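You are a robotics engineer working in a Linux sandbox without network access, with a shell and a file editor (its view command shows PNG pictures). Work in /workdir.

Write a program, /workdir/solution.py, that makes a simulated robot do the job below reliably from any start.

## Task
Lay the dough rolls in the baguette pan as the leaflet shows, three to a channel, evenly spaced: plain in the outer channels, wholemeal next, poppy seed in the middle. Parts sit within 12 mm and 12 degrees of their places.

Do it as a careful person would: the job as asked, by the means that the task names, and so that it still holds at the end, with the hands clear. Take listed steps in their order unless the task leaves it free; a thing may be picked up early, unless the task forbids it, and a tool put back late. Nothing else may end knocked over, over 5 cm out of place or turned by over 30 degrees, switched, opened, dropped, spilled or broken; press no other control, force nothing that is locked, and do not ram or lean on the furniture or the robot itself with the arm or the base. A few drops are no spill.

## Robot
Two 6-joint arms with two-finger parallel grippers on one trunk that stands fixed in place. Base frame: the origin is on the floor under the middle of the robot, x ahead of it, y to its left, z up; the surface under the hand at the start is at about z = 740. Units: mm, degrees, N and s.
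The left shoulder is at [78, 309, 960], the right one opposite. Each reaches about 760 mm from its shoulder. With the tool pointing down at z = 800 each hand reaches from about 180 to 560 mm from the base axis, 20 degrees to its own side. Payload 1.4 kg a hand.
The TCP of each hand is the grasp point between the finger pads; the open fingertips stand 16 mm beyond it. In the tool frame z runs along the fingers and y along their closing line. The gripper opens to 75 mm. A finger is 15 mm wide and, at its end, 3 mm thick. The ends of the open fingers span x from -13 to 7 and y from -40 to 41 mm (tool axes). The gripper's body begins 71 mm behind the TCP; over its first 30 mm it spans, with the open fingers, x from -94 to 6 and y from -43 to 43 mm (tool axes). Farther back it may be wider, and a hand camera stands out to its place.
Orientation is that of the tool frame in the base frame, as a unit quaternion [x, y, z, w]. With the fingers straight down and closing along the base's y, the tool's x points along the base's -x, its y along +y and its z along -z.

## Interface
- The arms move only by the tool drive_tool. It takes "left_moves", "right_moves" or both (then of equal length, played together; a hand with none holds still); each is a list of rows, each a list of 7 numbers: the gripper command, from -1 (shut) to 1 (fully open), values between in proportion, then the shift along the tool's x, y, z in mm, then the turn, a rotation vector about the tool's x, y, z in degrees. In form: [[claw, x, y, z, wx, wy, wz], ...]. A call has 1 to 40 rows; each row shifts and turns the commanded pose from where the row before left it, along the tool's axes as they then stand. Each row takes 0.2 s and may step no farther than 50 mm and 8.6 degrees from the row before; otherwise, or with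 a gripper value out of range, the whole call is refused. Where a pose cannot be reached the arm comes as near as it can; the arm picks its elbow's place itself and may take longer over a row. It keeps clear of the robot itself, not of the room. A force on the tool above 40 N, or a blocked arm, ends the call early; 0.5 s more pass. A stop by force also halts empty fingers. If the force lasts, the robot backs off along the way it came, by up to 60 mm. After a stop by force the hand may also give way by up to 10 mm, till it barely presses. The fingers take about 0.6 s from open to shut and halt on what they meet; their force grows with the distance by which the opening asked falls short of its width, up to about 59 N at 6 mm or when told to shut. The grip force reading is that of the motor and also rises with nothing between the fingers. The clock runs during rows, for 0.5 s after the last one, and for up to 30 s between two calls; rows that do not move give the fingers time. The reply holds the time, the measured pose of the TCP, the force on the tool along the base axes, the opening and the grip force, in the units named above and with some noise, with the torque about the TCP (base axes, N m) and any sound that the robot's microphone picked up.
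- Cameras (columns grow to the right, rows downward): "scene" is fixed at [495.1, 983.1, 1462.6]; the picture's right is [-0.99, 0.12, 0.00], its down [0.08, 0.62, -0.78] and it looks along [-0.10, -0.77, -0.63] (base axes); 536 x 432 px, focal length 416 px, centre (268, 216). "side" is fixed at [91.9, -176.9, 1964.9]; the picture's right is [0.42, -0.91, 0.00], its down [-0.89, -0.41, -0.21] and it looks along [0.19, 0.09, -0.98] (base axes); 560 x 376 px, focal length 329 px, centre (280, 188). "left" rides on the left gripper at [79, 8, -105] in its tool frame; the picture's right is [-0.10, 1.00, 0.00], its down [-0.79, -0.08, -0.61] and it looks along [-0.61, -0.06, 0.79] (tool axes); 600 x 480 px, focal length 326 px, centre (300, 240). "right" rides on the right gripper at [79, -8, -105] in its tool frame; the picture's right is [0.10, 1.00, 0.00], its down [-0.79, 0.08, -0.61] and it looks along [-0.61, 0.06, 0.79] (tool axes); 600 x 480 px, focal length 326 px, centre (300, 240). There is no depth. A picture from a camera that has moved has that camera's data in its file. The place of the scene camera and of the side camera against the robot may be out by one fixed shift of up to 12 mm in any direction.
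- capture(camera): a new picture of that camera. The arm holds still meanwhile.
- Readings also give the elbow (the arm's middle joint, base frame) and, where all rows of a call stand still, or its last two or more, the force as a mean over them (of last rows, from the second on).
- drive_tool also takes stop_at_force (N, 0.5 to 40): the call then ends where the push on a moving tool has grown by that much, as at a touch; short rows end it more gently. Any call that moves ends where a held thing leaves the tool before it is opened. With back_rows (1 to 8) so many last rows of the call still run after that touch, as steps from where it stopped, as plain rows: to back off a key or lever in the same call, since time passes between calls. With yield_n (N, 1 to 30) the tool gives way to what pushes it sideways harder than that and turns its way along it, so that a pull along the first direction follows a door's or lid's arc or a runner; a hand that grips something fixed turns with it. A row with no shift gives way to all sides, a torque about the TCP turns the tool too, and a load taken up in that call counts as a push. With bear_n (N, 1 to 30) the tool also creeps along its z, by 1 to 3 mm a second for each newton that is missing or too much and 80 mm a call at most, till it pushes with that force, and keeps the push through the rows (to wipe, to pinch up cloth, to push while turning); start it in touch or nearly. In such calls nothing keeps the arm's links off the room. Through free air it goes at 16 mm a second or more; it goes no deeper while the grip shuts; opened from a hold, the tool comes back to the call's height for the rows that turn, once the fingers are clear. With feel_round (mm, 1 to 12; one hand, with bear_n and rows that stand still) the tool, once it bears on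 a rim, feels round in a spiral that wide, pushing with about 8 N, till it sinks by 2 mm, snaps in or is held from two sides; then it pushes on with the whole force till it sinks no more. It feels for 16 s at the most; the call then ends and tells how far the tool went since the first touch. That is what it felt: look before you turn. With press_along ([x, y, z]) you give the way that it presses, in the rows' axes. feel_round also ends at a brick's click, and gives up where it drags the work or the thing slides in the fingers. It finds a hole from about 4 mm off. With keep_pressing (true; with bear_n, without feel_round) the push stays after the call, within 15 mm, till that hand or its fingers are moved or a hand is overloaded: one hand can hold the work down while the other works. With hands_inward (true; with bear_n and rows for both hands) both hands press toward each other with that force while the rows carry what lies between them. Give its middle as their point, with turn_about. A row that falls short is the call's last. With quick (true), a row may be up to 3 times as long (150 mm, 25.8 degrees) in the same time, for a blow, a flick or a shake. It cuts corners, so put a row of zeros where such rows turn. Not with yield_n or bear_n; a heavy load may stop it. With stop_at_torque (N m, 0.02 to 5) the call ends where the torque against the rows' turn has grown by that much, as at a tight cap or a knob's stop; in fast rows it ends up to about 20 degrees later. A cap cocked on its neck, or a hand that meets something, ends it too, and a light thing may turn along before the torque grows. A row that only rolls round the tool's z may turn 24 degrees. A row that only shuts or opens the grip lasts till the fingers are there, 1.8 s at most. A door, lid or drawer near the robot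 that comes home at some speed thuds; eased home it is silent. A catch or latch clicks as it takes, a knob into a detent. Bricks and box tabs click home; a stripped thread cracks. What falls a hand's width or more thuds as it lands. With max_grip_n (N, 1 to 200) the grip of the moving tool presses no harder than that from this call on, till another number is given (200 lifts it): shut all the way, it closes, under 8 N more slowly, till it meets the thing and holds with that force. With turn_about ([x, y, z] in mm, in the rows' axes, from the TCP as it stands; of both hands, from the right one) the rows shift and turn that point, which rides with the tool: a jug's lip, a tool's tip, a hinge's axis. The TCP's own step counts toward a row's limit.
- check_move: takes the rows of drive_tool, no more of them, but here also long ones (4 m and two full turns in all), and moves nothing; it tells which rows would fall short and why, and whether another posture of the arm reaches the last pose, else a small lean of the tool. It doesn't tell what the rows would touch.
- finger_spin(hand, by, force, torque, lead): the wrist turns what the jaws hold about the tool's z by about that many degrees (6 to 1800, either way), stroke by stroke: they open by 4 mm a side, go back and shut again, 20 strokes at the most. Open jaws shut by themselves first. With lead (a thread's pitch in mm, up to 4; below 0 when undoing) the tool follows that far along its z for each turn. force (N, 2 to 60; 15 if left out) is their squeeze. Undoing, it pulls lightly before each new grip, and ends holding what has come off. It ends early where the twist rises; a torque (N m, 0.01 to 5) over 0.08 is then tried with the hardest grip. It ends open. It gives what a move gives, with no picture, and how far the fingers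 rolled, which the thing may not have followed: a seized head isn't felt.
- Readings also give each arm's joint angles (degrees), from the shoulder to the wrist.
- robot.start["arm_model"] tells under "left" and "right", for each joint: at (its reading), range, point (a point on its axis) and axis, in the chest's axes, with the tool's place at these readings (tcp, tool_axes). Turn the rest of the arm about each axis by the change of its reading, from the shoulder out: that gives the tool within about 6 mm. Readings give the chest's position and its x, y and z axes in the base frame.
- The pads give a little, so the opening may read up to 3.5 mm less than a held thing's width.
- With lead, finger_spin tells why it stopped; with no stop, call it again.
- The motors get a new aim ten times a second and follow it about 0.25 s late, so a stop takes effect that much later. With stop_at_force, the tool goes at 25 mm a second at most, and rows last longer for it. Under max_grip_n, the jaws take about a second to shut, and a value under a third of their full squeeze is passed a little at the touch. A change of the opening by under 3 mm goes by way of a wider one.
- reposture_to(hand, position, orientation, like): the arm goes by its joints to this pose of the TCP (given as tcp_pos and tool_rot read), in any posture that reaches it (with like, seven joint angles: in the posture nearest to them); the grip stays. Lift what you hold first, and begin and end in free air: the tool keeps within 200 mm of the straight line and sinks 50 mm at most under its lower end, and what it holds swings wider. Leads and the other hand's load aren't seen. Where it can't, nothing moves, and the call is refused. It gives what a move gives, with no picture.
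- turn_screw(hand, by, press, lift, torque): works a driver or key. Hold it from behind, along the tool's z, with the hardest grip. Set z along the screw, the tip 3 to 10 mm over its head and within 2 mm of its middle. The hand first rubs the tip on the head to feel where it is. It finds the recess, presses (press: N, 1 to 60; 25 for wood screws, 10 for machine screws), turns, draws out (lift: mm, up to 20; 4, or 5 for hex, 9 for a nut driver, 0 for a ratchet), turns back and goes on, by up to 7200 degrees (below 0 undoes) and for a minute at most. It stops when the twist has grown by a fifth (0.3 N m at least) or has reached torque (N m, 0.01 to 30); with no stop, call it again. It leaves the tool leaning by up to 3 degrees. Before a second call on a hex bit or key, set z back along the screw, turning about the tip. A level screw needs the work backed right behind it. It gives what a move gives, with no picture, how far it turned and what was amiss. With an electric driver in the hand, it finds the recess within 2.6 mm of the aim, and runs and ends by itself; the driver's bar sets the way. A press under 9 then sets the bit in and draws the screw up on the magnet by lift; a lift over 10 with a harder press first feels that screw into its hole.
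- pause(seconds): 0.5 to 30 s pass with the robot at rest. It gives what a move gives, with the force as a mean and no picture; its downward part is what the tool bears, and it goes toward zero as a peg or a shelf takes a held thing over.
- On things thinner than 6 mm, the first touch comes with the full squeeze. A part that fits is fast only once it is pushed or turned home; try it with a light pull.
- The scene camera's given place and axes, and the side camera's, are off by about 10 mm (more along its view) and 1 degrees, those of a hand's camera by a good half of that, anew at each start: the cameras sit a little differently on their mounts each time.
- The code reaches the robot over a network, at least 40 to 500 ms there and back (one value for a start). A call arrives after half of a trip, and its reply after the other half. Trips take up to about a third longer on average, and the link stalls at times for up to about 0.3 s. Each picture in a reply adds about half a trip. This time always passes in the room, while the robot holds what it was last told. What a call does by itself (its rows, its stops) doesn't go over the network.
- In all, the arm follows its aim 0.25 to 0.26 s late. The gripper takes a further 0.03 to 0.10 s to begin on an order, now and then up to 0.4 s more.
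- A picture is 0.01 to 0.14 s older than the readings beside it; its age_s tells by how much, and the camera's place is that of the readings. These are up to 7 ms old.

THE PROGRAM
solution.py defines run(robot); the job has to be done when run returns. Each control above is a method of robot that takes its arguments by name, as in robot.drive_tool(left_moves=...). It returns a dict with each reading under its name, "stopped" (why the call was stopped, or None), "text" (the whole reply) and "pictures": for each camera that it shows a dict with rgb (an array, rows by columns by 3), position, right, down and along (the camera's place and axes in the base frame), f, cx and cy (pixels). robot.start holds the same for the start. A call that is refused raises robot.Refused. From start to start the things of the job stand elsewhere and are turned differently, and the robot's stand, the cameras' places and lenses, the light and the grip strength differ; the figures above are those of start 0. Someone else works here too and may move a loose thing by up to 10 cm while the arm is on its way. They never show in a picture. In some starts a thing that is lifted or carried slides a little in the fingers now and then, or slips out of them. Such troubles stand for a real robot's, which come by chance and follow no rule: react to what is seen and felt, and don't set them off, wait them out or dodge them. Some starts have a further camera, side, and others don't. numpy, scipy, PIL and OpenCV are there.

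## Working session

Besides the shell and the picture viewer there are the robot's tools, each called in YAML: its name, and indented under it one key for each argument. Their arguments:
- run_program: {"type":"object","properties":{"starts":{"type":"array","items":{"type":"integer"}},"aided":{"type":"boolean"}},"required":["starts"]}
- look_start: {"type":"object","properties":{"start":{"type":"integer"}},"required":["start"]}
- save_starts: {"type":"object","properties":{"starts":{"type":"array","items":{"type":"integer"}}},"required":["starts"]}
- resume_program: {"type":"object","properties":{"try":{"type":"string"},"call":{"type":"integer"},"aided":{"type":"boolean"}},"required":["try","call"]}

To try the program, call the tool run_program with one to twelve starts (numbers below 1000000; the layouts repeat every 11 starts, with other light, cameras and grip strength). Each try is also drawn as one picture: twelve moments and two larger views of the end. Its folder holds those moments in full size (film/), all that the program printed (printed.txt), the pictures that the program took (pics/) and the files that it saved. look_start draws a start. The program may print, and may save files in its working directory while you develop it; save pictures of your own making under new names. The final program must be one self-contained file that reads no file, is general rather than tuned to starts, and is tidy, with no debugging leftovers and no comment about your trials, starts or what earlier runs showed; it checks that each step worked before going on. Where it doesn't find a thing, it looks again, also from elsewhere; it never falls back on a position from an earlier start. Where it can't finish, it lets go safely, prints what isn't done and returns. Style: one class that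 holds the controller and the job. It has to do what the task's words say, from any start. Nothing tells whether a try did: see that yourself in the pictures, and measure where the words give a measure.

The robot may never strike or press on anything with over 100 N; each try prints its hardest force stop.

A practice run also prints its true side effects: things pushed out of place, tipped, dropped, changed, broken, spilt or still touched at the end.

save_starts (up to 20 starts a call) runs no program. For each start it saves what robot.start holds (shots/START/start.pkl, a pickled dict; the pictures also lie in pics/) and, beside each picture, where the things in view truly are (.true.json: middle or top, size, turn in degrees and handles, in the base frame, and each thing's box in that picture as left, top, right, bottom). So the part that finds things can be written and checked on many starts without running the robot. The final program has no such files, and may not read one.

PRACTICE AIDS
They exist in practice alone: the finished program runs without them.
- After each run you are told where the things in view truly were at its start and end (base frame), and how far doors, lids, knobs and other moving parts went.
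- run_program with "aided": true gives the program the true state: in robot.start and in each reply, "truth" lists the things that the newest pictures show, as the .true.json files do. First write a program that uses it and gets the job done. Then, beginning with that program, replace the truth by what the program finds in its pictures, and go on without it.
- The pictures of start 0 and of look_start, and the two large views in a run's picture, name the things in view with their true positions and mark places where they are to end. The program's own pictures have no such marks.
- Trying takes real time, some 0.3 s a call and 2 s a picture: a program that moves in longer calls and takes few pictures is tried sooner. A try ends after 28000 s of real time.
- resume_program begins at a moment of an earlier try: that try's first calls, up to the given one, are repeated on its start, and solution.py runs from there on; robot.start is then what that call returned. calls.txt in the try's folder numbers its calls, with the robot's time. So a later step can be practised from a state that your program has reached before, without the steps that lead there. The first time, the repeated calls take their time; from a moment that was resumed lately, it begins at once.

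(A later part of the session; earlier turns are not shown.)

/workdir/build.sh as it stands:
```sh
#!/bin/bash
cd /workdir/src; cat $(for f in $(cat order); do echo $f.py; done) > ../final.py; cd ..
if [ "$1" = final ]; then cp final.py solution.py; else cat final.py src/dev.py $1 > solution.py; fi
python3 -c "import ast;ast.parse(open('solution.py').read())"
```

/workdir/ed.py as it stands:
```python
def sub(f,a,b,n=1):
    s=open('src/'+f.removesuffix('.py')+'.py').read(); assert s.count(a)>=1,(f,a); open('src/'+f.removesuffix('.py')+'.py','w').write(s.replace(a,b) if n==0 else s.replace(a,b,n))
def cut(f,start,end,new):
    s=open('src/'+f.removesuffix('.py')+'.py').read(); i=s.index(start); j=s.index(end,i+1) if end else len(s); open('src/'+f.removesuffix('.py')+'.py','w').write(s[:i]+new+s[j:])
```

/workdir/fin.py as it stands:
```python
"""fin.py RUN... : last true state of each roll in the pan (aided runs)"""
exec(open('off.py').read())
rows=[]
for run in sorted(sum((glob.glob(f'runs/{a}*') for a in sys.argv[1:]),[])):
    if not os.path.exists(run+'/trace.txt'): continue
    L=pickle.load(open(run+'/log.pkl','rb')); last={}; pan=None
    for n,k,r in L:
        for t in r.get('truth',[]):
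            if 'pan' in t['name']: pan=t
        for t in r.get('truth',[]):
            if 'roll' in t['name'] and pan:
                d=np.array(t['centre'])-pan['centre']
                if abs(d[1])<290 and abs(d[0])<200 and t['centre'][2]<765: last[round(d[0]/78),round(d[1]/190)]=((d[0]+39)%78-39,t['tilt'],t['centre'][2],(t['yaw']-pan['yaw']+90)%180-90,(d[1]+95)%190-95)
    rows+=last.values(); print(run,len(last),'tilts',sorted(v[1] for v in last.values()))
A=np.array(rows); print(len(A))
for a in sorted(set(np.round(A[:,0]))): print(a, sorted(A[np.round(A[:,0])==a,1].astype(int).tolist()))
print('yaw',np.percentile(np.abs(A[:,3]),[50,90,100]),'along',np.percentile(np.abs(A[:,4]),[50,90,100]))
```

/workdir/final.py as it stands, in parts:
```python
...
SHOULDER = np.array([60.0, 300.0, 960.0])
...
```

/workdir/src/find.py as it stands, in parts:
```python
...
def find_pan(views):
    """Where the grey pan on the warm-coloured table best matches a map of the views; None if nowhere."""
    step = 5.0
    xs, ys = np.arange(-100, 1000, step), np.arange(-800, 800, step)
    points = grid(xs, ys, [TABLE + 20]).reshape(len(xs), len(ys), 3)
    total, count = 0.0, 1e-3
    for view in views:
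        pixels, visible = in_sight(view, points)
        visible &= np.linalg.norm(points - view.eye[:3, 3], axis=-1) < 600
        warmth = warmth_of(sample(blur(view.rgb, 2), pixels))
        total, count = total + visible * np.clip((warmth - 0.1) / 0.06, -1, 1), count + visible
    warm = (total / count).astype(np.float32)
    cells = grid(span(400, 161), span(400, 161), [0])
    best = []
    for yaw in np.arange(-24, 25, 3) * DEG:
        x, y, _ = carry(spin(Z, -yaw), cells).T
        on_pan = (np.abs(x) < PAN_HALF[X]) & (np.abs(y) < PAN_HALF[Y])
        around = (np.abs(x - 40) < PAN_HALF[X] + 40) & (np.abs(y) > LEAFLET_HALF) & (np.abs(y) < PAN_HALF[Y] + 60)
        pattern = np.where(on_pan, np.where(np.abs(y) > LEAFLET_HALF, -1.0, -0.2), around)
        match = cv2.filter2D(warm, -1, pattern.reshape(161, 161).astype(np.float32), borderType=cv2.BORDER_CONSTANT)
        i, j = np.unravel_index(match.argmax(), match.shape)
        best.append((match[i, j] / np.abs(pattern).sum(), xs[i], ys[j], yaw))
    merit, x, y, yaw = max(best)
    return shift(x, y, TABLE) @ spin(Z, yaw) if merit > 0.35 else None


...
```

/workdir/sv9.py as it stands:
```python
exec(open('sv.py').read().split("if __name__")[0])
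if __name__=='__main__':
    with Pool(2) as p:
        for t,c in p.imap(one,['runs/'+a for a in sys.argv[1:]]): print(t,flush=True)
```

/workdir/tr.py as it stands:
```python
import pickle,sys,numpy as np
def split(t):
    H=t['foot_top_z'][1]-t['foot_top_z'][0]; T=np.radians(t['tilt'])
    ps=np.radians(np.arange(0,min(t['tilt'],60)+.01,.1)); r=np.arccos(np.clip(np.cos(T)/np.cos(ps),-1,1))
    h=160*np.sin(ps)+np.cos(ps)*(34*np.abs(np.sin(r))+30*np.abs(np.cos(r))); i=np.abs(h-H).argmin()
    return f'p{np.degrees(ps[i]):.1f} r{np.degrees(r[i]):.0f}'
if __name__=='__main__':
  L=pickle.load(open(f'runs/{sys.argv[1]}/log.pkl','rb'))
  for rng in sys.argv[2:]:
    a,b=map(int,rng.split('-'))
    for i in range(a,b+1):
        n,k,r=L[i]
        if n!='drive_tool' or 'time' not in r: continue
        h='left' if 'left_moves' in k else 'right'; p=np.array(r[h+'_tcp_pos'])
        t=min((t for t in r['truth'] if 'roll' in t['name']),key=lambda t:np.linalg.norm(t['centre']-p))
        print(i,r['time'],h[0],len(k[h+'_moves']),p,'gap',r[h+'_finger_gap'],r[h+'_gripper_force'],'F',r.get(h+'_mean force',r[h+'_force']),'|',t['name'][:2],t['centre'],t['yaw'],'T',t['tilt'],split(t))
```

View /workdir/crop.png

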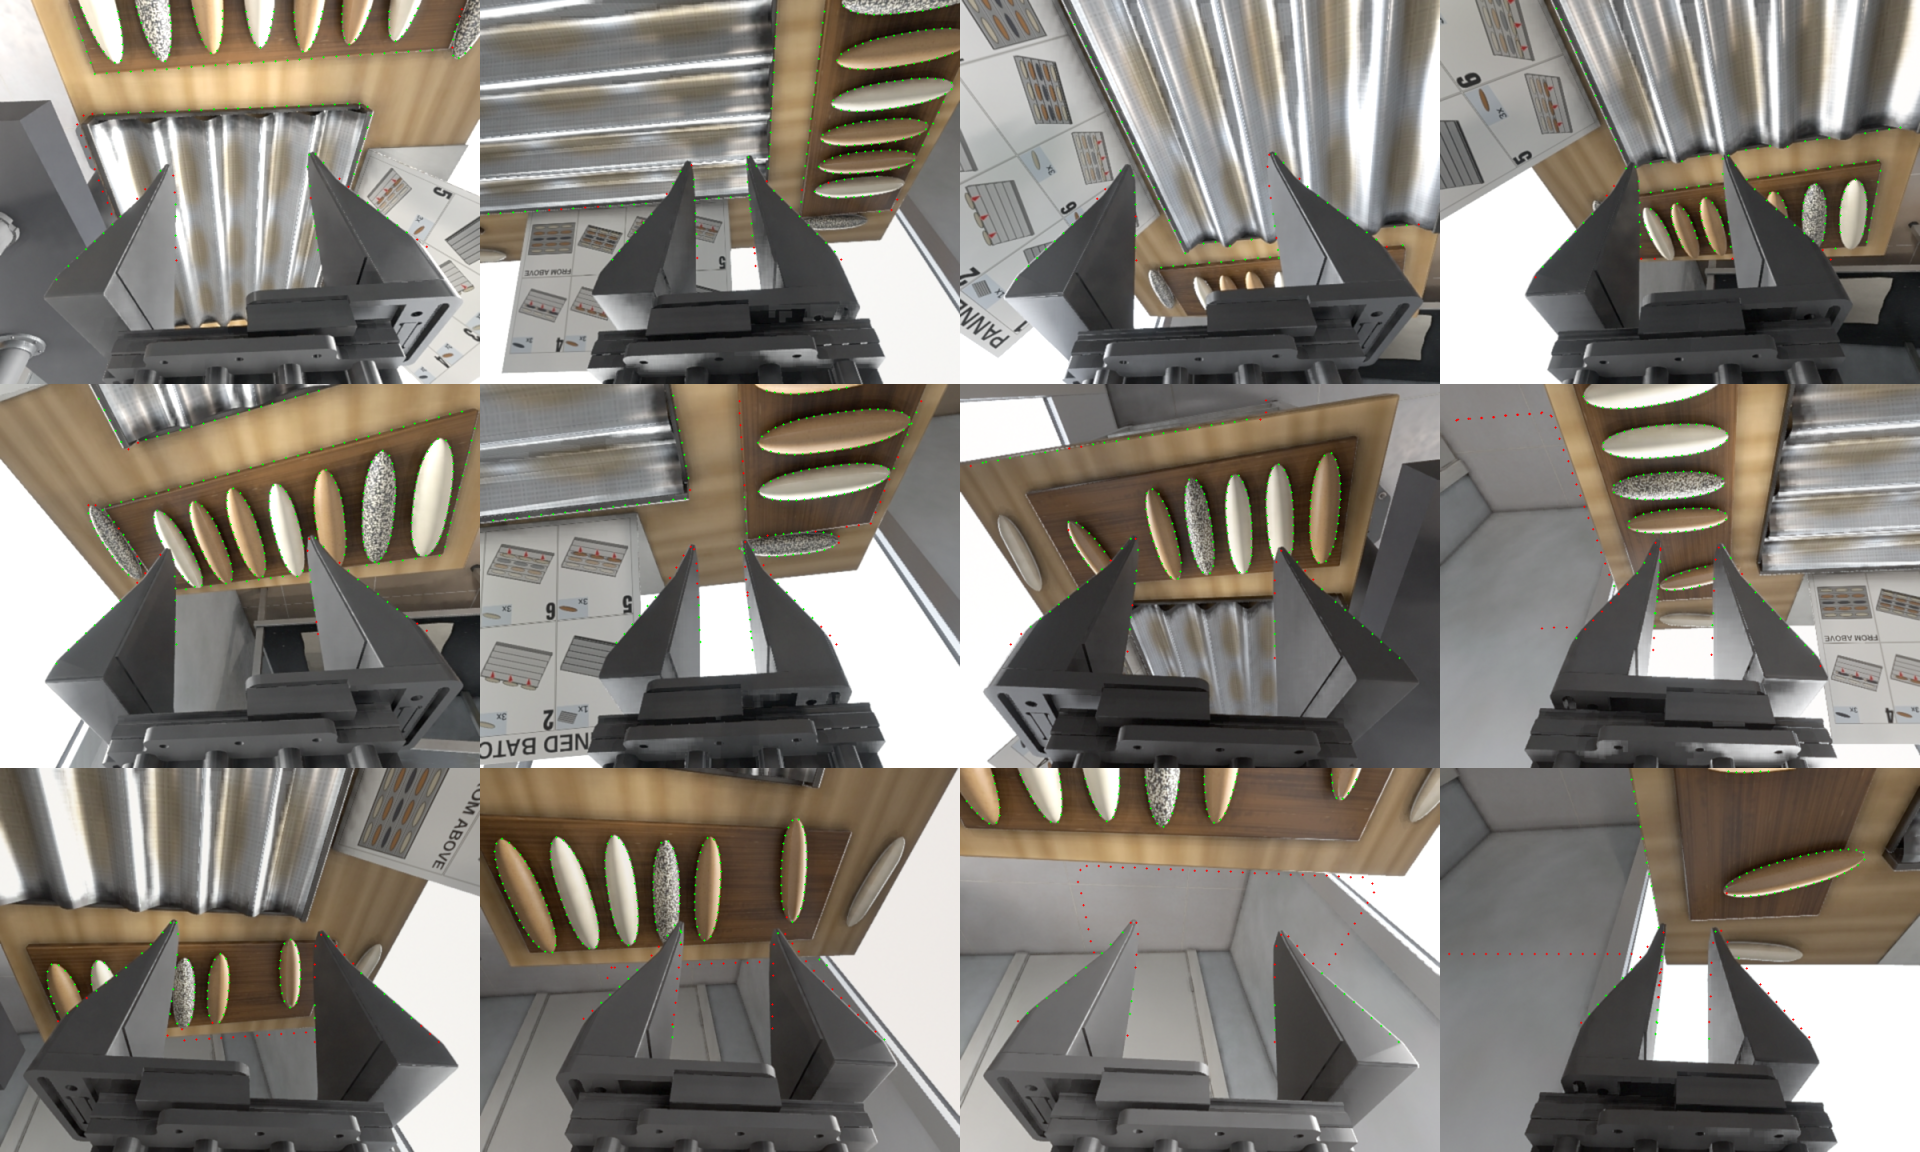

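```bash
cd /workdir && cat > e36.py <<'EOF'
from ed import *
sub('find','''        i, j = np.unravel_index(match.argmax(), match.shape)
''','''        i, j = np.unravel_index((match * (np.abs(ys) < SHOULDER[Y])).argmax(), match.shape)
''')
sub('find','''    """Where the grey pan on the warm-coloured table best matches a map of the views; None if nowhere."""''','''    """Where between the arms the grey pan on the warm-coloured table best matches the views; None if nowhere."""''')
EOF
python3 e36.py; sed -i 's/{PP\[0\]}/{PP[:1]}/' sv.py; ls runs | tr '\n' ' '; time python3 sv9.py 029_start29 029_start32 025_start12 025_start17 025_start19 025_start21 023_start1 023_start3 2>&1 | cut -c1-300
```

```text
002_start0 003_start0 004_start0 005_start7 006_start7 007_start7 008_start7 009_start7 011_start7 012_start3 013_start3 014_start0 014_start1 014_start10 014_start2 014_start3 014_start5 014_start6 014_start8 014_start9 015_start4 016_start4 017_start0 018_start0 018_start5 019_start3 019_start6 020_start1 021_start1 021_start3 022_start3 023_start1 023_start3 024_start3 025_start12 025_start17 025_start19 025_start21 026_start0 027_start2 027_start5 028_start13 028_start16 029_start23 029_start24 029_start26 029_start28 029_start29 029_start32 030_start0 030_start2 030_start4 030_start5 030_start8 031_start0 031_start1 031_start10 031_start5 031_start7 031_start8 029_start29 n14 ['[-3.1  1.1 -0.4]'] gauge[-0.6 -0.7  0.1] rms0.7 pan[-3.3 -0.4]0.2 0.89 board0.92 wh0.99 false[] missing[('pl', 747, -332)] off[]
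029_start32 n13 ['[ 5.  -0.1 -0.8]'] gauge[0.6 0.6 0. ] rms0.6 pan[-0.7  0.4]0.0 0.84 board0.90 wh1.00 false[('po', array([400., 254.]))] missing[('wh', 767, 439), ('po', 763, 244), ('po', 774, -457)] off[]
025_start12 n14 ['[12.  -3.1 -0.6]'] gauge[-0.8 -0.6 -0.1] rms0.8 pan[-3.9 -1.7]-0.6 0.95 board0.78 wh0.85 false[('wh', array([ 412., -257.])), ('pl', array([598., -32.]))] missing[('pl', 758, 391), ('po', 753, 596), ('wh', 726, -346)] off[]
025_start17 n13 ['[-1.1 -0.7 -1.6]'] gauge[-0.8 -1.   0.3] rms1.0 pan[-0.3 -0.4]-0.1 0.79 board0.71 wh0.98 false[] missing[('po', 756, 384), ('wh', 200, -530)] off[]
025_start19 n14 ['[-1.2  0.7 -0.6]'] gauge[ 0.2  0.6 -0.1] rms0.5 pan[-0.8  0.3]-0.1 0.93 board0.97 wh1.00 false[] missing[('wh', 763, 471)] off[]
025_start21 n13 ['[-1.1 -0.5 -1.1]'] gauge[ 0.5 -0.1  0.1] rms0.6 pan[-1.   0.2]0.2 0.91 board0.95 wh0.82 false[('wh', array([ 472., -370.]))] missing[('wh', 767, 439), ('po', 763, 244), ('po', 774, -457)] off[]
023_start1 n13 ['[-4.4 -4.  -0.5]'] gauge[-0.7  0.   0.1] rms0.4 pan[-1.6 -0.9]-0.2 0.90 board0.92 wh0.86 false[('wh', array([ 415., -238.]))] missing[('pl', 758, 391), ('po', 753, 596), ('wh', 726, -346)] off[]
023_start3 n15 ['[-1.1  0.7 -0.7]'] gauge[ 2.4  1.5 -0.1] rms1.7 pan[1.6 0.2]-0.1 0.70 board0.87 wh0.76 false[('wh', array([ 391., -286.]))] missing[('pl', 159, 507)] off['683,465:[5. 1.]y-1', '675,-294:[-5.  3.]y1']
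real	1m1.017s
user	1m58.653s
sys	0m1.538s
```

```bash
cd /workdir && ./build.sh
```

```text
(no output)
```

run_program:
  starts: [1,8,10,6]
  aided: true

```text
start 1: the program ran to its end; ended at 1147 s after 503 calls; force stops 0; side effects: none; picture: runs/032_start1/film.png
truly, at the start (base frame, mm): five channel baguette pan middle [429.0, 85.0, 757.0], turned -90.0 degrees; plain dough roll middle [277.0, 560.0, 767.0], turned -94.0 degrees; poppy seed dough roll middle [335.0, 554.0, 767.0], turned -96.0 degrees; wholemeal dough roll middle [394.0, 553.0, 767.0], turned -94.0 degrees; plain dough roll middle [453.0, 551.0, 767.0], turned -94.0 degrees; wholemeal dough roll middle [510.0, 538.0, 767.0], turned -95.0 degrees; wholemeal dough roll middle [569.0, 537.0, 767.0], turned -96.0 degrees; plain dough roll middle [758.0, 391.0, 756.0], turned -159.0 degrees; poppy seed dough roll middle [753.0, 596.0, 762.0], turned 17.0 degrees; wholemeal dough roll middle [274.0, -361.0, 767.0], turned -87.0 degrees; plain dough roll middle [332.0, -356.0, 767.0], turned -86.0 degrees; plain dough roll middle [390.0, -350.0, 767.0], turned -90.0 degrees; poppy seed dough roll middle [449.0, -352.0, 767.0], turned -90.0 degrees; wholemeal dough roll middle [507.0, -344.0, 767.0], turned -88.0 degrees; plain dough roll middle [586.0, -327.0, 767.0], turned -104.0 degrees; wholemeal dough roll middle [726.0, -346.0, 766.0], turned 9.0 degrees
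truly, at the end (base frame, mm): five channel baguette pan middle [428.0, 84.0, 757.0], turned -90.0 degrees; plain dough roll middle [272.0, 278.0, 761.0], turned -91.0 degrees; poppy seed dough roll middle [428.0, 277.0, 761.0], turned -91.0 degrees; wholemeal dough roll middle [508.0, 87.0, 761.0], turned 89.0 degrees; plain dough roll middle [584.0, 273.0, 761.0], turned -91.0 degrees; wholemeal dough roll middle [506.0, 275.0, 761.0], turned -93.0 degrees; wholemeal dough roll middle [350.0, 275.0, 761.0], turned -92.0 degrees; plain dough roll middle [273.0, 87.0, 761.0], turned 90.0 degrees; poppy seed dough roll middle [427.0, 87.0, 761.0], turned -91.0 degrees; wholemeal dough roll middle [351.0, -105.0, 761.0], turned 89.0 degrees; plain dough roll middle [273.0, -105.0, 761.0], turned 89.0 degrees; plain dough roll middle [582.0, -106.0, 761.0], turned -90.0 degrees; poppy seed dough roll middle [429.0, -106.0, 761.0], turned 87.0 degrees; wholemeal dough roll middle [507.0, -107.0, 761.0], turned 88.0 degrees; plain dough roll middle [583.0, 84.0, 761.0], turned -91.0 degrees; wholemeal dough roll middle [352.0, 86.0, 761.0], turned 89.0 degrees
All rolls lie in their places.

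start 8: the program ran to its end; ended at 1093 s after 613 calls; force stops 0; side effects: none; picture: runs/032_start8/film.png
truly, at the start (base frame, mm): five channel baguette pan middle [430.0, 95.0, 757.0], turned -90.0 degrees; plain dough roll middle [261.0, 525.0, 767.0], turned 79.0 degrees; poppy seed dough roll middle [339.0, 500.0, 767.0], turned -88.0 degrees; wholemeal dough roll middle [397.0, 538.0, 767.0], turned -91.0 degrees; plain dough roll middle [459.0, 524.0, 767.0], turned -91.0 degrees; wholemeal dough roll middle [514.0, 528.0, 767.0], turned -92.0 degrees; wholemeal dough roll middle [763.0, 471.0, 756.0], turned 106.0 degrees; plain dough roll middle [631.0, 529.0, 767.0], turned -92.0 degrees; poppy seed dough roll middle [689.0, 525.0, 767.0], turned -92.0 degrees; wholemeal dough roll middle [275.0, -364.0, 767.0], turned -92.0 degrees; plain dough roll middle [334.0, -363.0, 767.0], turned -91.0 degrees; plain dough roll middle [393.0, -362.0, 767.0], turned -95.0 degrees; poppy seed dough roll middle [702.0, -423.0, 767.0], turned -75.0 degrees; wholemeal dough roll middle [509.0, -415.0, 767.0], turned 90.0 degrees; plain dough roll middle [568.0, -375.0, 767.0], turned -92.0 degrees; wholemeal dough roll middle [618.0, -446.0, 767.0], turned 91.0 degrees
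truly, at the end (base frame, mm): five channel baguette pan middle [430.0, 95.0, 757.0], turned -90.0 degrees; plain dough roll middle [275.0, 284.0, 761.0], turned 88.0 degrees; poppy seed dough roll middle [431.0, 96.0, 761.0], turned 89.0 degrees; wholemeal dough roll middle [506.0, 283.0, 761.0], turned -93.0 degrees; plain dough roll middle [585.0, 96.0, 761.0], turned -91.0 degrees; wholemeal dough roll middle [509.0, 96.0, 761.0], turned 89.0 degrees; wholemeal dough roll middle [351.0, 285.0, 761.0], turned -91.0 degrees; plain dough roll middle [585.0, 282.0, 761.0], turned -91.0 degrees; poppy seed dough roll middle [429.0, 285.0, 761.0], turned -91.0 degrees; wholemeal dough roll middle [507.0, -97.0, 761.0], turned -91.0 degrees; plain dough roll middle [275.0, -97.0, 761.0], turned 89.0 degrees; plain dough roll middle [275.0, 96.0, 761.0], turned 89.0 degrees; poppy seed dough roll middle [429.0, -94.0, 761.0], turned -92.0 degrees; wholemeal dough roll middle [351.0, -95.0, 761.0], turned -90.0 degrees; plain dough roll middle [585.0, -97.0, 761.0], turned -91.0 degrees; wholemeal dough roll middle [353.0, 94.0, 761.0], turned 88.0 degrees
All rolls lie in their places.

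start 10: the program ran to its end; ended at 1712 s after 763 calls; force stops 0; side effects: none; picture: runs/032_start10/film.png
truly, at the start (base frame, mm): five channel baguette pan middle [430.0, -55.0, 757.0], turned -90.0 degrees; plain dough roll middle [241.0, 423.0, 767.0], turned 79.0 degrees; poppy seed dough roll middle [323.0, 364.0, 767.0], turned -92.0 degrees; wholemeal dough roll middle [382.0, 367.0, 767.0], turned -90.0 degrees; plain dough roll middle [440.0, 369.0, 767.0], turned -90.0 degrees; wholemeal dough roll middle [669.0, 421.0, 767.0], turned -96.0 degrees; wholemeal dough roll middle [767.0, 439.0, 756.0], turned 100.0 degrees; plain dough roll middle [583.0, 349.0, 767.0], turned 110.0 degrees; poppy seed dough roll middle [763.0, 244.0, 759.0], turned 159.0 degrees; wholemeal dough roll middle [278.0, -504.0, 767.0], turned -88.0 degrees; plain dough roll middle [337.0, -500.0, 767.0], turned -87.0 degrees; plain dough roll middle [395.0, -495.0, 767.0], turned -91.0 degrees; poppy seed dough roll middle [774.0, -457.0, 752.0], turned 118.0 degrees; wholemeal dough roll middle [463.0, -462.0, 767.0], turned 79.0 degrees; plain dough roll middle [576.0, -476.0, 767.0], turned 88.0 degrees; wholemeal dough roll middle [630.0, -496.0, 767.0], turned -89.0 degrees
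truly, at the end (base frame, mm): five channel baguette pan middle [430.0, -55.0, 757.0], turned -90.0 degrees; plain dough roll middle [275.0, -55.0, 761.0], turned 90.0 degrees; poppy seed dough roll middle [428.0, 134.0, 761.0], turned -92.0 degrees; wholemeal dough roll middle [506.0, 135.0, 761.0], turned -92.0 degrees; plain dough roll middle [275.0, 137.0, 761.0], turned 89.0 degrees; wholemeal dough roll middle [353.0, -52.0, 761.0], turned 89.0 degrees; wholemeal dough roll middle [767.0, 439.0, 756.0], turned 100.0 degrees; plain dough roll middle [587.0, 138.0, 761.0], turned 87.0 degrees; poppy seed dough roll middle [431.0, -56.0, 761.0], turned 89.0 degrees; wholemeal dough roll middle [351.0, -243.0, 761.0], turned -91.0 degrees; plain dough roll middle [273.0, -245.0, 761.0], turned -91.0 degrees; plain dough roll middle [584.0, -243.0, 761.0], turned -92.0 degrees; poppy seed dough roll middle [431.0, -244.0, 761.0], turned 90.0 degrees; wholemeal dough roll middle [507.0, -53.0, 761.0], turned -91.0 degrees; plain dough roll middle [584.0, -53.0, 761.0], turned -92.0 degrees; wholemeal dough roll middle [507.0, -244.0, 761.0], turned -89.0 degrees
Not done: no roll lies right in channel 4 at 190 mm

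start 6: the program ran to its end; ended at 1151 s after 601 calls; force stops 1, the hardest at 40 N; side effects: none; picture: runs/032_start6/film.png
truly, at the start (base frame, mm): five channel baguette pan middle [380.0, -55.0, 757.0], turned -90.0 degrees; plain dough roll middle [266.0, 400.0, 767.0], turned -86.0 degrees; poppy seed dough roll middle [325.0, 401.0, 767.0], turned -89.0 degrees; wholemeal dough roll middle [383.0, 408.0, 767.0], turned -86.0 degrees; plain dough roll middle [441.0, 413.0, 767.0], turned -87.0 degrees; wholemeal dough roll middle [500.0, 407.0, 767.0], turned -88.0 degrees; wholemeal dough roll middle [558.0, 414.0, 767.0], turned -89.0 degrees; plain dough roll middle [617.0, 417.0, 767.0], turned -88.0 degrees; poppy seed dough roll middle [756.0, 384.0, 759.0], turned 144.0 degrees; wholemeal dough roll middle [200.0, -530.0, 767.0], turned 77.0 degrees; plain dough roll middle [275.0, -474.0, 767.0], turned -87.0 degrees; plain dough roll middle [333.0, -469.0, 767.0], turned -91.0 degrees; poppy seed dough roll middle [392.0, -473.0, 767.0], turned -91.0 degrees; wholemeal dough roll middle [709.0, -418.0, 752.0], turned 111.0 degrees; plain dough roll middle [509.0, -470.0, 767.0], turned -88.0 degrees; wholemeal dough roll middle [568.0, -471.0, 767.0], turned -89.0 degrees
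truly, at the end (base frame, mm): five channel baguette pan middle [380.0, -55.0, 757.0], turned -90.0 degrees; plain dough roll middle [226.0, -54.0, 761.0], turned 89.0 degrees; poppy seed dough roll middle [382.0, 135.0, 761.0], turned 88.0 degrees; wholemeal dough roll middle [303.0, 137.0, 761.0], turned 89.0 degrees; plain dough roll middle [225.0, 135.0, 761.0], turned 89.0 degrees; wholemeal dough roll middle [459.0, -52.0, 761.0], turned 89.0 degrees; wholemeal dough roll middle [460.0, 136.0, 761.0], turned 88.0 degrees; plain dough roll middle [537.0, 135.0, 761.0], turned 89.0 degrees; poppy seed dough roll middle [379.0, -54.0, 761.0], turned -91.0 degrees; wholemeal dough roll middle [303.0, -244.0, 761.0], turned 89.0 degrees; plain dough roll middle [223.0, -245.0, 761.0], turned -91.0 degrees; plain dough roll middle [535.0, -243.0, 761.0], turned -93.0 degrees; poppy seed dough roll middle [379.0, -245.0, 761.0], turned -91.0 degrees; wholemeal dough roll middle [301.0, -55.0, 761.0], turned -91.0 degrees; plain dough roll middle [535.0, -57.0, 761.0], turned -90.0 degrees; wholemeal dough roll middle [457.0, -244.0, 761.0], turned -91.0 degrees
All rolls lie in their places.
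```

```bash
cd /workdir; python3 fin.py 032 | cut -c1-300; cat sm.py | head -30; python3 sm.py 032_start10 | grep -v "no step" | cut -c1-260
```

```text
runs/032_start1 15 tilts [2, 3, 3, 3, 4, 4, 5, 5, 5, 6, 6, 7, 7, 8, 11]
runs/032_start10 14 tilts [2, 3, 3, 3, 3, 3, 3, 5, 5, 6, 8, 8, 9, 13]
runs/032_start6 15 tilts [2, 3, 3, 3, 3, 4, 7, 7, 7, 7, 8, 9, 9, 9, 10]
runs/032_start8 15 tilts [2, 2, 2, 3, 3, 3, 3, 4, 4, 4, 5, 7, 7, 8, 10]
59
-2.0 [3, 3, 3, 3, 3, 11]
-1.0 [2, 2, 3, 3, 3, 4, 5, 5, 5, 7, 7, 7, 8, 8, 8, 9, 9, 9, 10, 10, 13]
0.0 [3, 4, 5, 7, 7]
1.0 [2, 2, 2, 3, 3, 3, 3, 3, 4, 4, 4, 5, 5, 6, 6, 6, 7, 7, 7, 8, 8, 9]
2.0 [2, 3, 3, 3, 4]
yaw [1. 2. 3.] along [1. 3. 4.]
"""sm.py RUN... : outcome of runs"""
import pickle,sys,glob,re,numpy as np
from tr import split
for run in sorted(sum((glob.glob(f'runs/{a}*') for a in sys.argv[1:]),[])):
    T=open(run+'/trace.txt').read().split('\n'); print('==',run,T[-2][:18],'plans',sum('PLAN' in l for l in T),'studies',sum('STUDY' in l for l in T),'seeks',sum(' seek' in l for l in T),'forget',sum('forget' in l for l in T),open(run+'/printed.txt').read().strip()[-200:])
    out=[]
    for l in T:
        l=re.sub(r'\s+',' ',l).replace('[ ','[').replace('. ',' ').replace('.]',']')
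        l=re.sub(r'^ ?[\d.]+ (c\d+) p\d+',r'\1',l); l=re.sub(r' \(\d+s\)','',l)
        if re.search('PLAN',l) and re.search('board|try[1-9]',l) or re.search('STOP|SOUND|REFUSED|forget|ease False|pick False|no step|Error|map |slid',l): out.append(l[:170].replace('; the commanded pose is now the measured one',''))
    print('\n'.join(out[:45]))
== runs/032_start10 1711.5 c763 p224 e plans 27 studies 46 seeks 29 forget 7 Not done: no roll lies right in channel 4 at 190 mm
c26 map pan [428.2 -54.9] y0.1 true [430.0, -55.0, 757.0] rolls 13
c49 forget pl[568 66 781] y91 p-1 t0(0.10) |err[-194.9 -178.4 23.7] y-68 T26
c49 PLAN left pl[583 350 765] y110 p-0 t0(0.99) |err[0.4 0.6 0.1] y0 T1 -> 0 try0 cost1.9 s2 lean-8 pitch8 depth-1.2 gap55 slide0 elbow63
c73 PLAN right pl[396 -495 766] y89 p0 t-0(0.98) |err[0.6 -0.1 0.3] y0 T1 -> 1 try0 cost0.6 s0 lean4 pitch-0 depth-1.2 gap55 slide0 elbow99
c94 PLAN right pl[576 -477 766] y88 p0 t-0(0.98) |err[-0.4 -1.3 0.3] y-0 T1 -> 2 try0 cost5.0 s31 lean0 pitch24 depth-1.2 gap54 slide0 elbow45
c119 PLAN left wh[382 367 765] y90 p0 t0(0.98) |err[-0.1 -0.1 0.1] y0 T1 -> 3 try0 cost1.2 s2 lean0 pitch8 depth-1.2 gap55 slide0 elbow110
c142 PLAN right wh[629 -497 765] y91 p0 t0(0.99) |err[-0.5 -0.7 0.2] y-0 T1 -> 4 try0 cost3.9 s5 lean16 pitch-15 depth-1.2 gap55 slide0 elbow39
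c164 PLAN right wh[463 -463 765] y79 p0 t0(1.00) |err[-0.4 -0.7 0 ] y0 T1 -> 5 try0 cost2.6 s0 lean-4 pitch-0 depth-1.2 gap55 slide0 elbow76
c186 PLAN left po[324 363 765] y88 p-0 t0(0.99) |err[0.5 -1 -0.1] y-0 T1 -> 6 try0 cost1.5 s14 lean0 pitch8 depth-1.2 gap55 slide0 elbow122
c210 forget wh[484 136 783] y90 p-2 t0(0.10) |err[-23.1 1 23.8] y1 T3
c213 PLAN right po[771 -457 754] y118 p-0 t-0(0.22) |err[-3.2 0.4 0.9] y0 T143 -> board try0 cost56.6 s-2 lean44 pitch-27 depth-0.2 gap47 slide5 elbow33
 STOP call 226 stopped in row 8 (right hand): the held thing left the tool 
c228 forget po[9 0 8] y-0 p45 t-136(0.30) |err[-420 -134 -751.5] y90 T2
c246 PLAN right po[609 -489 766] y100 p1 t40(0.97) |err[0.9 -5.2 0.4] y-0 T143 -> board try1 cost15.6 s17 lean4 pitch-25 depth4.0 gap55 slide0 elbow35
c271 forget wh[500 -533 766] y5 p-1 t-144(0.73) |err[-155.8 -41 0.3] y65 T143
c273 PLAN right po[648 -496 766] y120 p0 t0(0.85) |err[-7.7 -3.9 0.8] y0 T143 -> board try2 cost13.9 s5 lean16 pitch-23 depth4.0 gap55 slide0 elbow39
c298 PLAN right po[495 -501 766] y179 p2 t144(0.98) |err[-1.4 -2.1 0.4] y0 T143 -> board try3 cost45.3 s15 lean-20 pitch-17 depth4.0 gap55 slide1 elbow98
c327 PLAN right po[492 -491 766] y178 p1 t136(0.89) |err[-1.5 -5.1 0.6] y-1 T143 -> board try4 cost43.5 s15 lean-16 pitch-17 depth4.0 gap55 slide0 elbow97
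c351 PLAN right po[493 -501 766] y179 p1 t92(0.78) |err[-1.5 -2.4 -2 ] y-0 T98 -> board try5 cost24.5 s-24 lean-48 pitch-1 depth2.5 gap54 slide8 elbow62
c369 PLAN right po[433 -498 765] y92 p0 t0(0.73) |err[-0.6 -1.6 -0.3] y-0 T1 -> 7 try6 cost0.9 s2 lean0 pitch-8 depth0.3 gap55 slide0 elbow89
c393 PLAN right wh[278 -505 765] y92 p0 t-0(0.99) |err[-0.1 -0.9 0 ] y-0 T1 -> 10 try0 cost0.5 s0 lean0 pitch-0 depth-1.2 gap55 slide0 elbow118
c417 forget wh[478 -607 753] y3 p-1 t-0(0.25) |err[141.1 -107.2 -12 ] y90 T1
c420 PLAN left wh[671 420 765] y84 p-0 t0(0.22) |err[2 -1.1 -0.6] y0 T1 -> board try0 cost42.7 s-26 lean20 pitch8 depth4.0 gap54 slide2 elbow34
c447 forget wh[752 427 780] y97 p1 t0(0.10) |err[-15.1 -12.2 25.2] y-3 T31
c459 PLAN left wh[340 367 765] y-91 p0 t0(0.85) |err[0.6 -0.6 0 ] y0 T1 -> board try1 cost13.3 s-12 lean0 pitch-0 depth4.0 gap55 slide0 elbow123
c487 PLAN left wh[336 365 765] y89 p-0 t0(0.94) |err[-0.2 -0.5 -0.2] y0 T1 -> 11 try2 cost3.0 s-12 lean0 pitch-0 depth-1.2 gap55 slide0 elbow126
c509 PLAN left pl[241 422 765] y79 p-0 t-0(0.83) |err[0.3 -0.8 -0 ] y0 T1 -> board try0 cost6.7 s-0 lean4 pitch-0 depth4.0 gap55 slide0 elbow134
c528 PLAN left pl[441 368 765] y90 p-0 t0(1.00) |err[0.7 -0.6 -0.1] y0 T1 -> 12 try0 cost2.3 s-0 lean0 pitch-0 depth-1.2 gap55 slide0 elbow95
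c547 PLAN right pl[337 -501 765] y93 p0 t0(1.00) |err[-0.5 -0.8 0.1] y-0 T1 -> 13 try0 cost0.5 s0 lean0 pitch-0 depth-1.2 gap55 slide0 elbow107
 STOP call 559 stopped in row 7 (right hand): the held thing left the tool 
c561 forget pl[1 0 17] y0 p0 t-179(1.00) |err[-274.2 -137 -742.4] y-89 T6
c577 PLAN right pl[336 -497 766] y91 p0 t0(0.94) |err[-0.5 -1 0.3] y0 T3 -> 13 try1 cost0.9 s0 lean4 pitch-0 depth0.3 gap55 slide0 elbow112
c598 PLAN left pl[336 366 765] y-91 p-0 t0(0.92) |err[0.3 -0.4 -0.1] y-0 T1 -> 14 try1 cost2.7 s0 lean-4 pitch0 depth-1.2 gap55 slide0 elbow129
```

```bash
cd /workdir && for r in 029 030 031; do python3 fin.py $r | grep runs | cut -c1-200; done; grep -n "seek" runs/032_start10/trace.txt | wc -l; awk '/c44[0-9] /,/c46[0-9] /' runs/032_start10/trace.txt | cut -c1-220 | head -20; echo; awk '/c61[0-9] /,0' runs/032_start10/trace.txt | grep -v "seek\|no step" | cut -c1-170 | head -50
```

```text
runs/029_start23 15 tilts [2, 2, 3, 6, 6, 7, 8, 8, 9, 9, 10, 10, 13, 14, 16]
runs/029_start24 15 tilts [2, 2, 3, 3, 3, 5, 7, 7, 7, 8, 8, 9, 9, 9, 10]
runs/029_start26 15 tilts [3, 5, 5, 5, 5, 6, 8, 8, 8, 8, 9, 9, 13, 13, 14]
runs/029_start28 15 tilts [2, 2, 2, 3, 5, 5, 6, 6, 8, 8, 8, 9, 9, 12, 13]
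runs/029_start29 13 tilts [3, 3, 3, 4, 5, 6, 6, 7, 8, 8, 9, 10, 13]
runs/029_start32 13 tilts [2, 2, 3, 5, 6, 8, 8, 8, 8, 9, 12, 12, 13]
runs/030_start0 11 tilts [2, 2, 3, 4, 4, 6, 6, 6, 6, 8, 15]
runs/030_start2 12 tilts [2, 2, 2, 2, 3, 3, 3, 4, 5, 5, 8, 9]
runs/030_start4 11 tilts [2, 3, 3, 3, 4, 4, 5, 6, 6, 7, 9]
runs/030_start5 10 tilts [2, 2, 2, 3, 4, 4, 4, 5, 6, 6]
runs/030_start8 9 tilts [2, 2, 2, 3, 3, 3, 5, 6, 7]
runs/031_start0 3 tilts [2, 5, 6]
runs/031_start1 3 tilts [2, 8, 16]
runs/031_start10 6 tilts [2, 2, 3, 8, 8, 141]
runs/031_start5 3 tilts [2, 6, 137]
runs/031_start7 4 tilts [2, 2, 4, 9]
runs/031_start8 4 tilts [2, 3, 3, 13]
29
 957.3 c441 p123   look l n15 [fi100 wh100* pl100 pl100 bo89] wh[340. 367. 765.] y-90 p-0 t0(0.29) |err[ 0.6 -0.7  0.1] y1 T1
 957.3 c441 p123 STUDY wh[770. 437. 751.] y100 p3 t28(0.84) |err[ 2.6 -2.1 -3.2] y-0 T31 (0s)
 962.1 c443 p124   look l n15 [fi95 wh85* wh80? bo70] wh[769. 439. 753.] y100 p4 t28(0.52) |err[ 2.5 -0.2 -1.7] y-0 T31
 962.1 c443 p124   studied from -47 r284 found 0.80 share 0.12 -> 28:0.84 0:0.05 144:0.03 | err[ 2.6 -2.2 -3.2] y-0 T31
 962.1 c443 p124 STUDY wh[770. 437. 751.] y100 p3 t28(0.84) |err[ 2.6 -2.2 -3.2] y-0 T31 (0s)
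 965.9 c445 p125   look l n16 [fi95 wh98 wh0? bo100] wh[752. 427. 780.] y97 p1 t-0(0.10) |err[-15.1 -12.1  25.2] y-3 T31
 965.9 c445 p125   studied from -30 r334 found 0.00 share 0.09 -> 28:0.84 0:0.05 144:0.03 | err[ 2.6 -2.2 -3.2] y-0 T31
 965.9 c445 p125 STUDY wh[770. 437. 751.] y100 p3 t28(0.84) |err[ 2.6 -2.2 -3.2] y-0 T31 (0s)
 969.3 c447 p126   forget wh[752. 427. 780.] y97 p1 t0(0.10) |err[-15.1 -12.2  25.2] y-3 T31
 969.3 c447 p126   look l n15 [fi93 wh45?] wh[769. 439. 753.] y100 p4 t28(0.77) |err[ 2.4 -0.2 -1.7] y-0 T31
 969.3 c447 p126   studied from -36 r287 found 0.00 share 0.00 -> 28:0.84 0:0.05 144:0.03 | err[ 2.6 -2.2 -3.2] y-0 T31
 969.3 c447 p126 STUDY wh[770. 437. 751.] y100 p3 t28(0.84) |err[ 2.6 -2.2 -3.2] y-0 T31 (0s)
 976.7 c449 p127   look l n15 [fi91 wh95* bo54] wh[769. 439. 753.] y100 p4 t28(0.84) |err[ 2.3 -0.2 -1.7] y-0 T31
 976.7 c449 p127   studied from -35 r282 found 0.00 share 0.00 -> 28:0.84 0:0.05 144:0.03 | err[ 2.6 -2.2 -3.2] y-0 T31
 976.7 c449 p127 STUDY wh[340. 367. 765.] y-90 p-0 t0(0.29) |err[ 0.6 -0.7  0.1] y1 T1 (0s)
 983.4 c451 p128   look l n15 [fi90 pl100* wh98 pl94 po95 wh85 pl100 pa67 bo51] pl[241. 422. 765.] y79 p-0 t0(0.24) |err[ 0.4 -1.  -0.1] y0 T1
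 983.4 c451 p128   studied from 44 r285 found 0.98 share 1.00 -> 0:0.77 168:0.14 -156:0.04 | err[ 0.6 -0.6  0. ] y1 T1
 983.4 c451 p128 STUDY wh[340. 367. 765.] y-90 p0 t0(0.76) |err[ 0.6 -0.6  0. ] y1 T1 (0s)
 988.0 c453 p129   look l n15 [fi90 pl100* wh95 pl60 po91 wh57 pa85 bo9] pl[241. 422. 765.] y79 p-0 t-0(0.53) |err[ 0.4 -1.  -0.1] y0 T1
 988.0 c453 p129   studied from 56 r281 found 0.95 share 1.00 -> 0:0.87 176:0.07 -156:0.05 | err[ 0.6 -0.6 -0. ] y1 T1

1346.0 c611 p175   look l n15 [fi84 pl94* wh100 po87 wh80 pa94] pl[273. -52. 795.] y90 p-0 t0(0.93) |err[-0.8 -0.5 -0.4] y-0 T1
1352.5 c614 p175   ease True miss[1.1 0.9 0. ] [274.5 -56.  777.1] lean-4 pitch1 F[-0.9  1.8  2.4]
1352.5 c614 p175   seat0 T1 at [274.0, -55.0, 762.0] tool [274.5 -56.  777.1] F[-0.9  1.8  2.4]
1358.1 c615 p175   pressed T2 at [275.0, -55.0, 761.0] tool [275.5 -56.1 777.1] F[-1.5  3.   2.5]
1358.1 c615 p175   seat1 T2 at [275.0, -55.0, 761.0] tool [275.5 -56.1 777.1] F[-1.5  3.   2.5]
1359.5 c616 p175   gap 38 -> 38.0
1361.1 c617 p175   back T2 at [275.0, -55.0, 761.0] tool [274.8 -55.8 779.8] F[-1.3  1.6 -2. ]
1363.3 c619 p176   look l n15 [fi76 pl83* wh100 pl86 po80 wh73 pa87] pl[274. -55. 760.] y90 p0 t0(0.92) |err[-1.  -0.4  0.6] y-0 T2
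1368.7 c621 p177   look l n15 [fi86 po82* wh76 pl80 wh97 wh58 pl77 po90 wh60 pa97 bo33] po[428. 132. 759.] y89 p-2 t-0(0.97) |err[-0.6 -1.5 -0.3] y-0 T3
1375.8 c623 p178   look l n15 [fi88 wh89* po87 pl53? wh91 pl83 wh89 pl93 wh92 pl69 pa90 bo100] wh[507. 134. 759.] y90 p-2 t0(0.96) |err[ 0.1 -1.  -0.8] y1 T3
1375.8 c623 p178 STUDY pl[588. 136. 758.] y89 p1 t0(0.97) |err[ 0.7 -2.4 -1.1] y1 T3 (0s)
1379.3 c625 p179   look l n15 [fi88 pl62* wh97 po86 pl76 wh100 pa100] pl[588. 136. 758.] y88 p2 t0(0.97) |err[ 0.8 -2.3 -1.3] y-0 T3
1379.3 c625 p179   studied from -3 r301 found 0.62 share 1.00 -> 0:0.97 | err[ 0.8 -2.3 -1.3] y-0 T3
1390.1 c628 p180   look r n15 [fi79 pa100 bo91] po[ 430. -245.  759.] y89 p1 t0(0.75) |err[-1.  -2.  -0.8] y0 T8
1400.8 c631 p181   look l n15 [fi81 po71* wh97 pl96 pl92 wh100 wh100 pl55 pl61 po57 wh100 pl50 pa100] po[428. 132. 759.] y89 p-2 t0(0.97) |err[-0.8 -1.5 -0. ] y-0 T3
1406.2 c633 p182   look l n15 [fi84 wh97* pa50 bo100] wh[769. 438. 753.] y100 p4 t28(0.88) |err[ 2.3 -0.5 -1.6] y-0 T31
1411.2 c635 p183   look l n15 [fi91 po100 wh79* pl91 wh85 pl79 wh100 pl38 pa93 bo71] wh[507. 134. 758.] y90 p-2 t0(0.96) |err[ 0.1 -1.  -0.8] y1 T3
1419.0 c637 p184   look l n15 [fi91 po71* wh96 pl100 pl94 pa78 bo54] po[428. 132. 759.] y89 p-2 t0(0.97) |err[-0.8 -1.6 -0. ] y-0 T3
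1427.6 c640 p185   look r n15 [fi83 wh93 pl47? pa95 bo98] wh[ 350. -243.  759.] y88 p-1 t0(0.97) |err[-0.9 -0.3 -0.4] y-1 T8
1427.6 c640 p185 STUDY pl[ 585. -245.  759.] y90 p-2 t0(0.96) |err[-0.3 -1.5 -0.5] y2 T3 (0s)
1432.2 c642 p186   look r n15 [fi81 pl38* wh100 po88 pl25 pa83 bo8] pl[ 585. -244.  759.] y88 p-1 t0(0.96) |err[-0.3 -0.7 -0.5] y0 T3
1432.2 c642 p186   studied from -5 r269 found 0.38 share 1.00 -> 0:0.96 | err[-0.3 -0.7 -0.5] y0 T3
1437.2 c644 p187   look r n15 [fi83 wh91* pl89 wh100 po100 wh96 po65 pl78 pl77 pl75 pl89 pa100] wh[507. -55. 759.] y-90 p2 t0(0.98) |err[-0.  -1.8 -0. ] y1 T5
1449.6 c647 p188   look l n15 [fi79 po60 wh98 wh97* pl74 pl80 pl100 wh100 pa100] wh[507. -55. 759.] y-90 p2 t0(0.98) |err[ 0.  -1.9 -0. ] y1 T5
1460.9 c650 p189   look r n15 [fi76 bo94] wh[ 507. -246.  759.] y90 p-2 t-0(0.97) |err[ 0.4 -1.9 -0.8] y-1 T13
1471.8 c653 p190   look l n15 [fi88 wh97 wh40? pa100 bo95] pl[588. 136. 759.] y88 p2 t0(0.97) |err[ 0.9 -2.1 -0.7] y-0 T3
1477.7 c655 p191   look l n16 [fi88 po70 wh95* pl75 wh88 wh100 wh71 pa96 bo5] wh[507. 134. 759.] y90 p-2 t0(0.96) |err[ 0.1 -1.  -0.8] y1 T3
1477.7 c655 p191 STUDY po[763. 242. 758.] y159 p-5 t0(0.25) |err[-0.3 -0.6  0.8] y-0 T26 (0s)
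1483.2 c657 p192   look l n16 [fi95 po93* wh84 bo0] po[763. 243. 757.] y159 p-6 t0(0.32) |err[-0.2 -0.3 -0.3] y0 T26
1483.2 c657 p192   studied from -60 r207 found 0.93 share 1.00 -> 0:0.32 144:0.24 -132:0.09 | err[-0.2 -0.3 -0.3] y0 T26
1483.2 c657 p192 PLAN left po[763. 243. 757.] y159 p-6 t0(0.32) |err[-0.2 -0.3 -0.3] y0 T26 -> tow try0 cost12.4 s57 lean12 pitch-40 depth4.0 gap49 slide0 elbow35 (1s)
1488.0 c659 p193   look l n16 [fi98 po82* wh100 pa52 bo46] po[763. 243. 757.] y159 p-6 t0(0.37) |err[-0.4 -0.2 -0.4] y0 T26
1490.8 c661 p194   look l n16 [fi98 po61* wh100 wh0 pa58 bo35] po[763. 243. 757.] y159 p-7 t0(0.40) |err[-0.5 -0.1 -0.5] y0 T26
1496.2 c664 p194   ease True miss[ 0.1 -0.4  0.2] [709.9 260.5 771.5] lean12 pitch-40 F[-8.7  1.6  1.1]
1498.8 c665 p194   gap 0 -> 28.5
1498.8 c665 p194   pick True gap 28.5
1503.7 c667 p194   back T25 at [681.0, 248.0, 761.0] tool [628.7 268.4 784.4] F[ 0.6 -0.1 -3.2]
1505.9 c669 p195   look l n16 [fi91 po61* pl95 wh97 pa96 bo23] po[675. 244. 760.] y159 p-8 t0(0.23) |err[-4.   1.7  0.8] y0 T46
1505.9 c669 p195 STUDY po[675. 244. 760.] y159 p-8 t0(0.23) |err[-4.   1.7  0.8] y0 T46 (0s)
1509.8 c671 p196   look l n16 [fi91 po66* pl78 wh91 pa54 bo9] po[680. 242. 757.] y160 p-7 t-56(0.85) |err[ 0.7  0.1 -1.8] y1 T46
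1509.8 c671 p196   studied from 54 r180 found 0.66 share 1.00 -> -56:0.85 -32:0.07 0:0.02 | err[ 0.7  0.1 -1.8] y1 T46
1509.8 c671 p196 PLAN left po[680. 242. 757.] y160 p-7 t-56(0.85) |err[ 0.7  0.1 -1.8] y1 T46 -> board try1 cost16.8 s8 lean20 pitch-31 depth4.0 gap55 slide0 elbow48 (0s)
1513.8 c673 p197   look l n16 [fi88 pl97 po100* wh93 pa71 bo12] po[680. 242. 757.] y159 p-7 t-56(0.86) |err[ 0.7 -0.2 -1.9] y0 T46
1516.4 c675 p198   look l n16 [fi93 po100* pl93 wh100 pa70 bo5] po[680. 242. 757.] y159 p-7 t-56(0.86) |err[ 0.8 -0.3 -2. ] y0 T46
1524.4 c680 p198   ease True miss[ 0.5 -2.4  0.4] [673.  238.7 766.7] lean19 pitch-31 F[-8.4  0.3  3.2]
1527.0 c681 p198   gap 0 -> 34.6
1527.0 c681 p198   pick True gap 34.6
1529.3 c683 p199   look l n16 [fi86 po86* pl64 wh100 pa70 bo0] po[635. 246. 812.] y161 p-8 t-56(0.86) |err[ 0.1 -1.4 -0.7] y0 T40
1535.6 c686 p200   look l n16 [fi77 po94* po91 wh67 pl91 pa37 bo64] po[369. 377. 793.] y179 p-1 t-12(0.86) |err[ 1.7 -0.9  0.2] y0 T5
1544.0 c691 p200   ease True miss[3.6 1.5 3.3] [390.  369.  775.9] lean-25 pitch-37 F[-4.4 -1.3  9.4]
```

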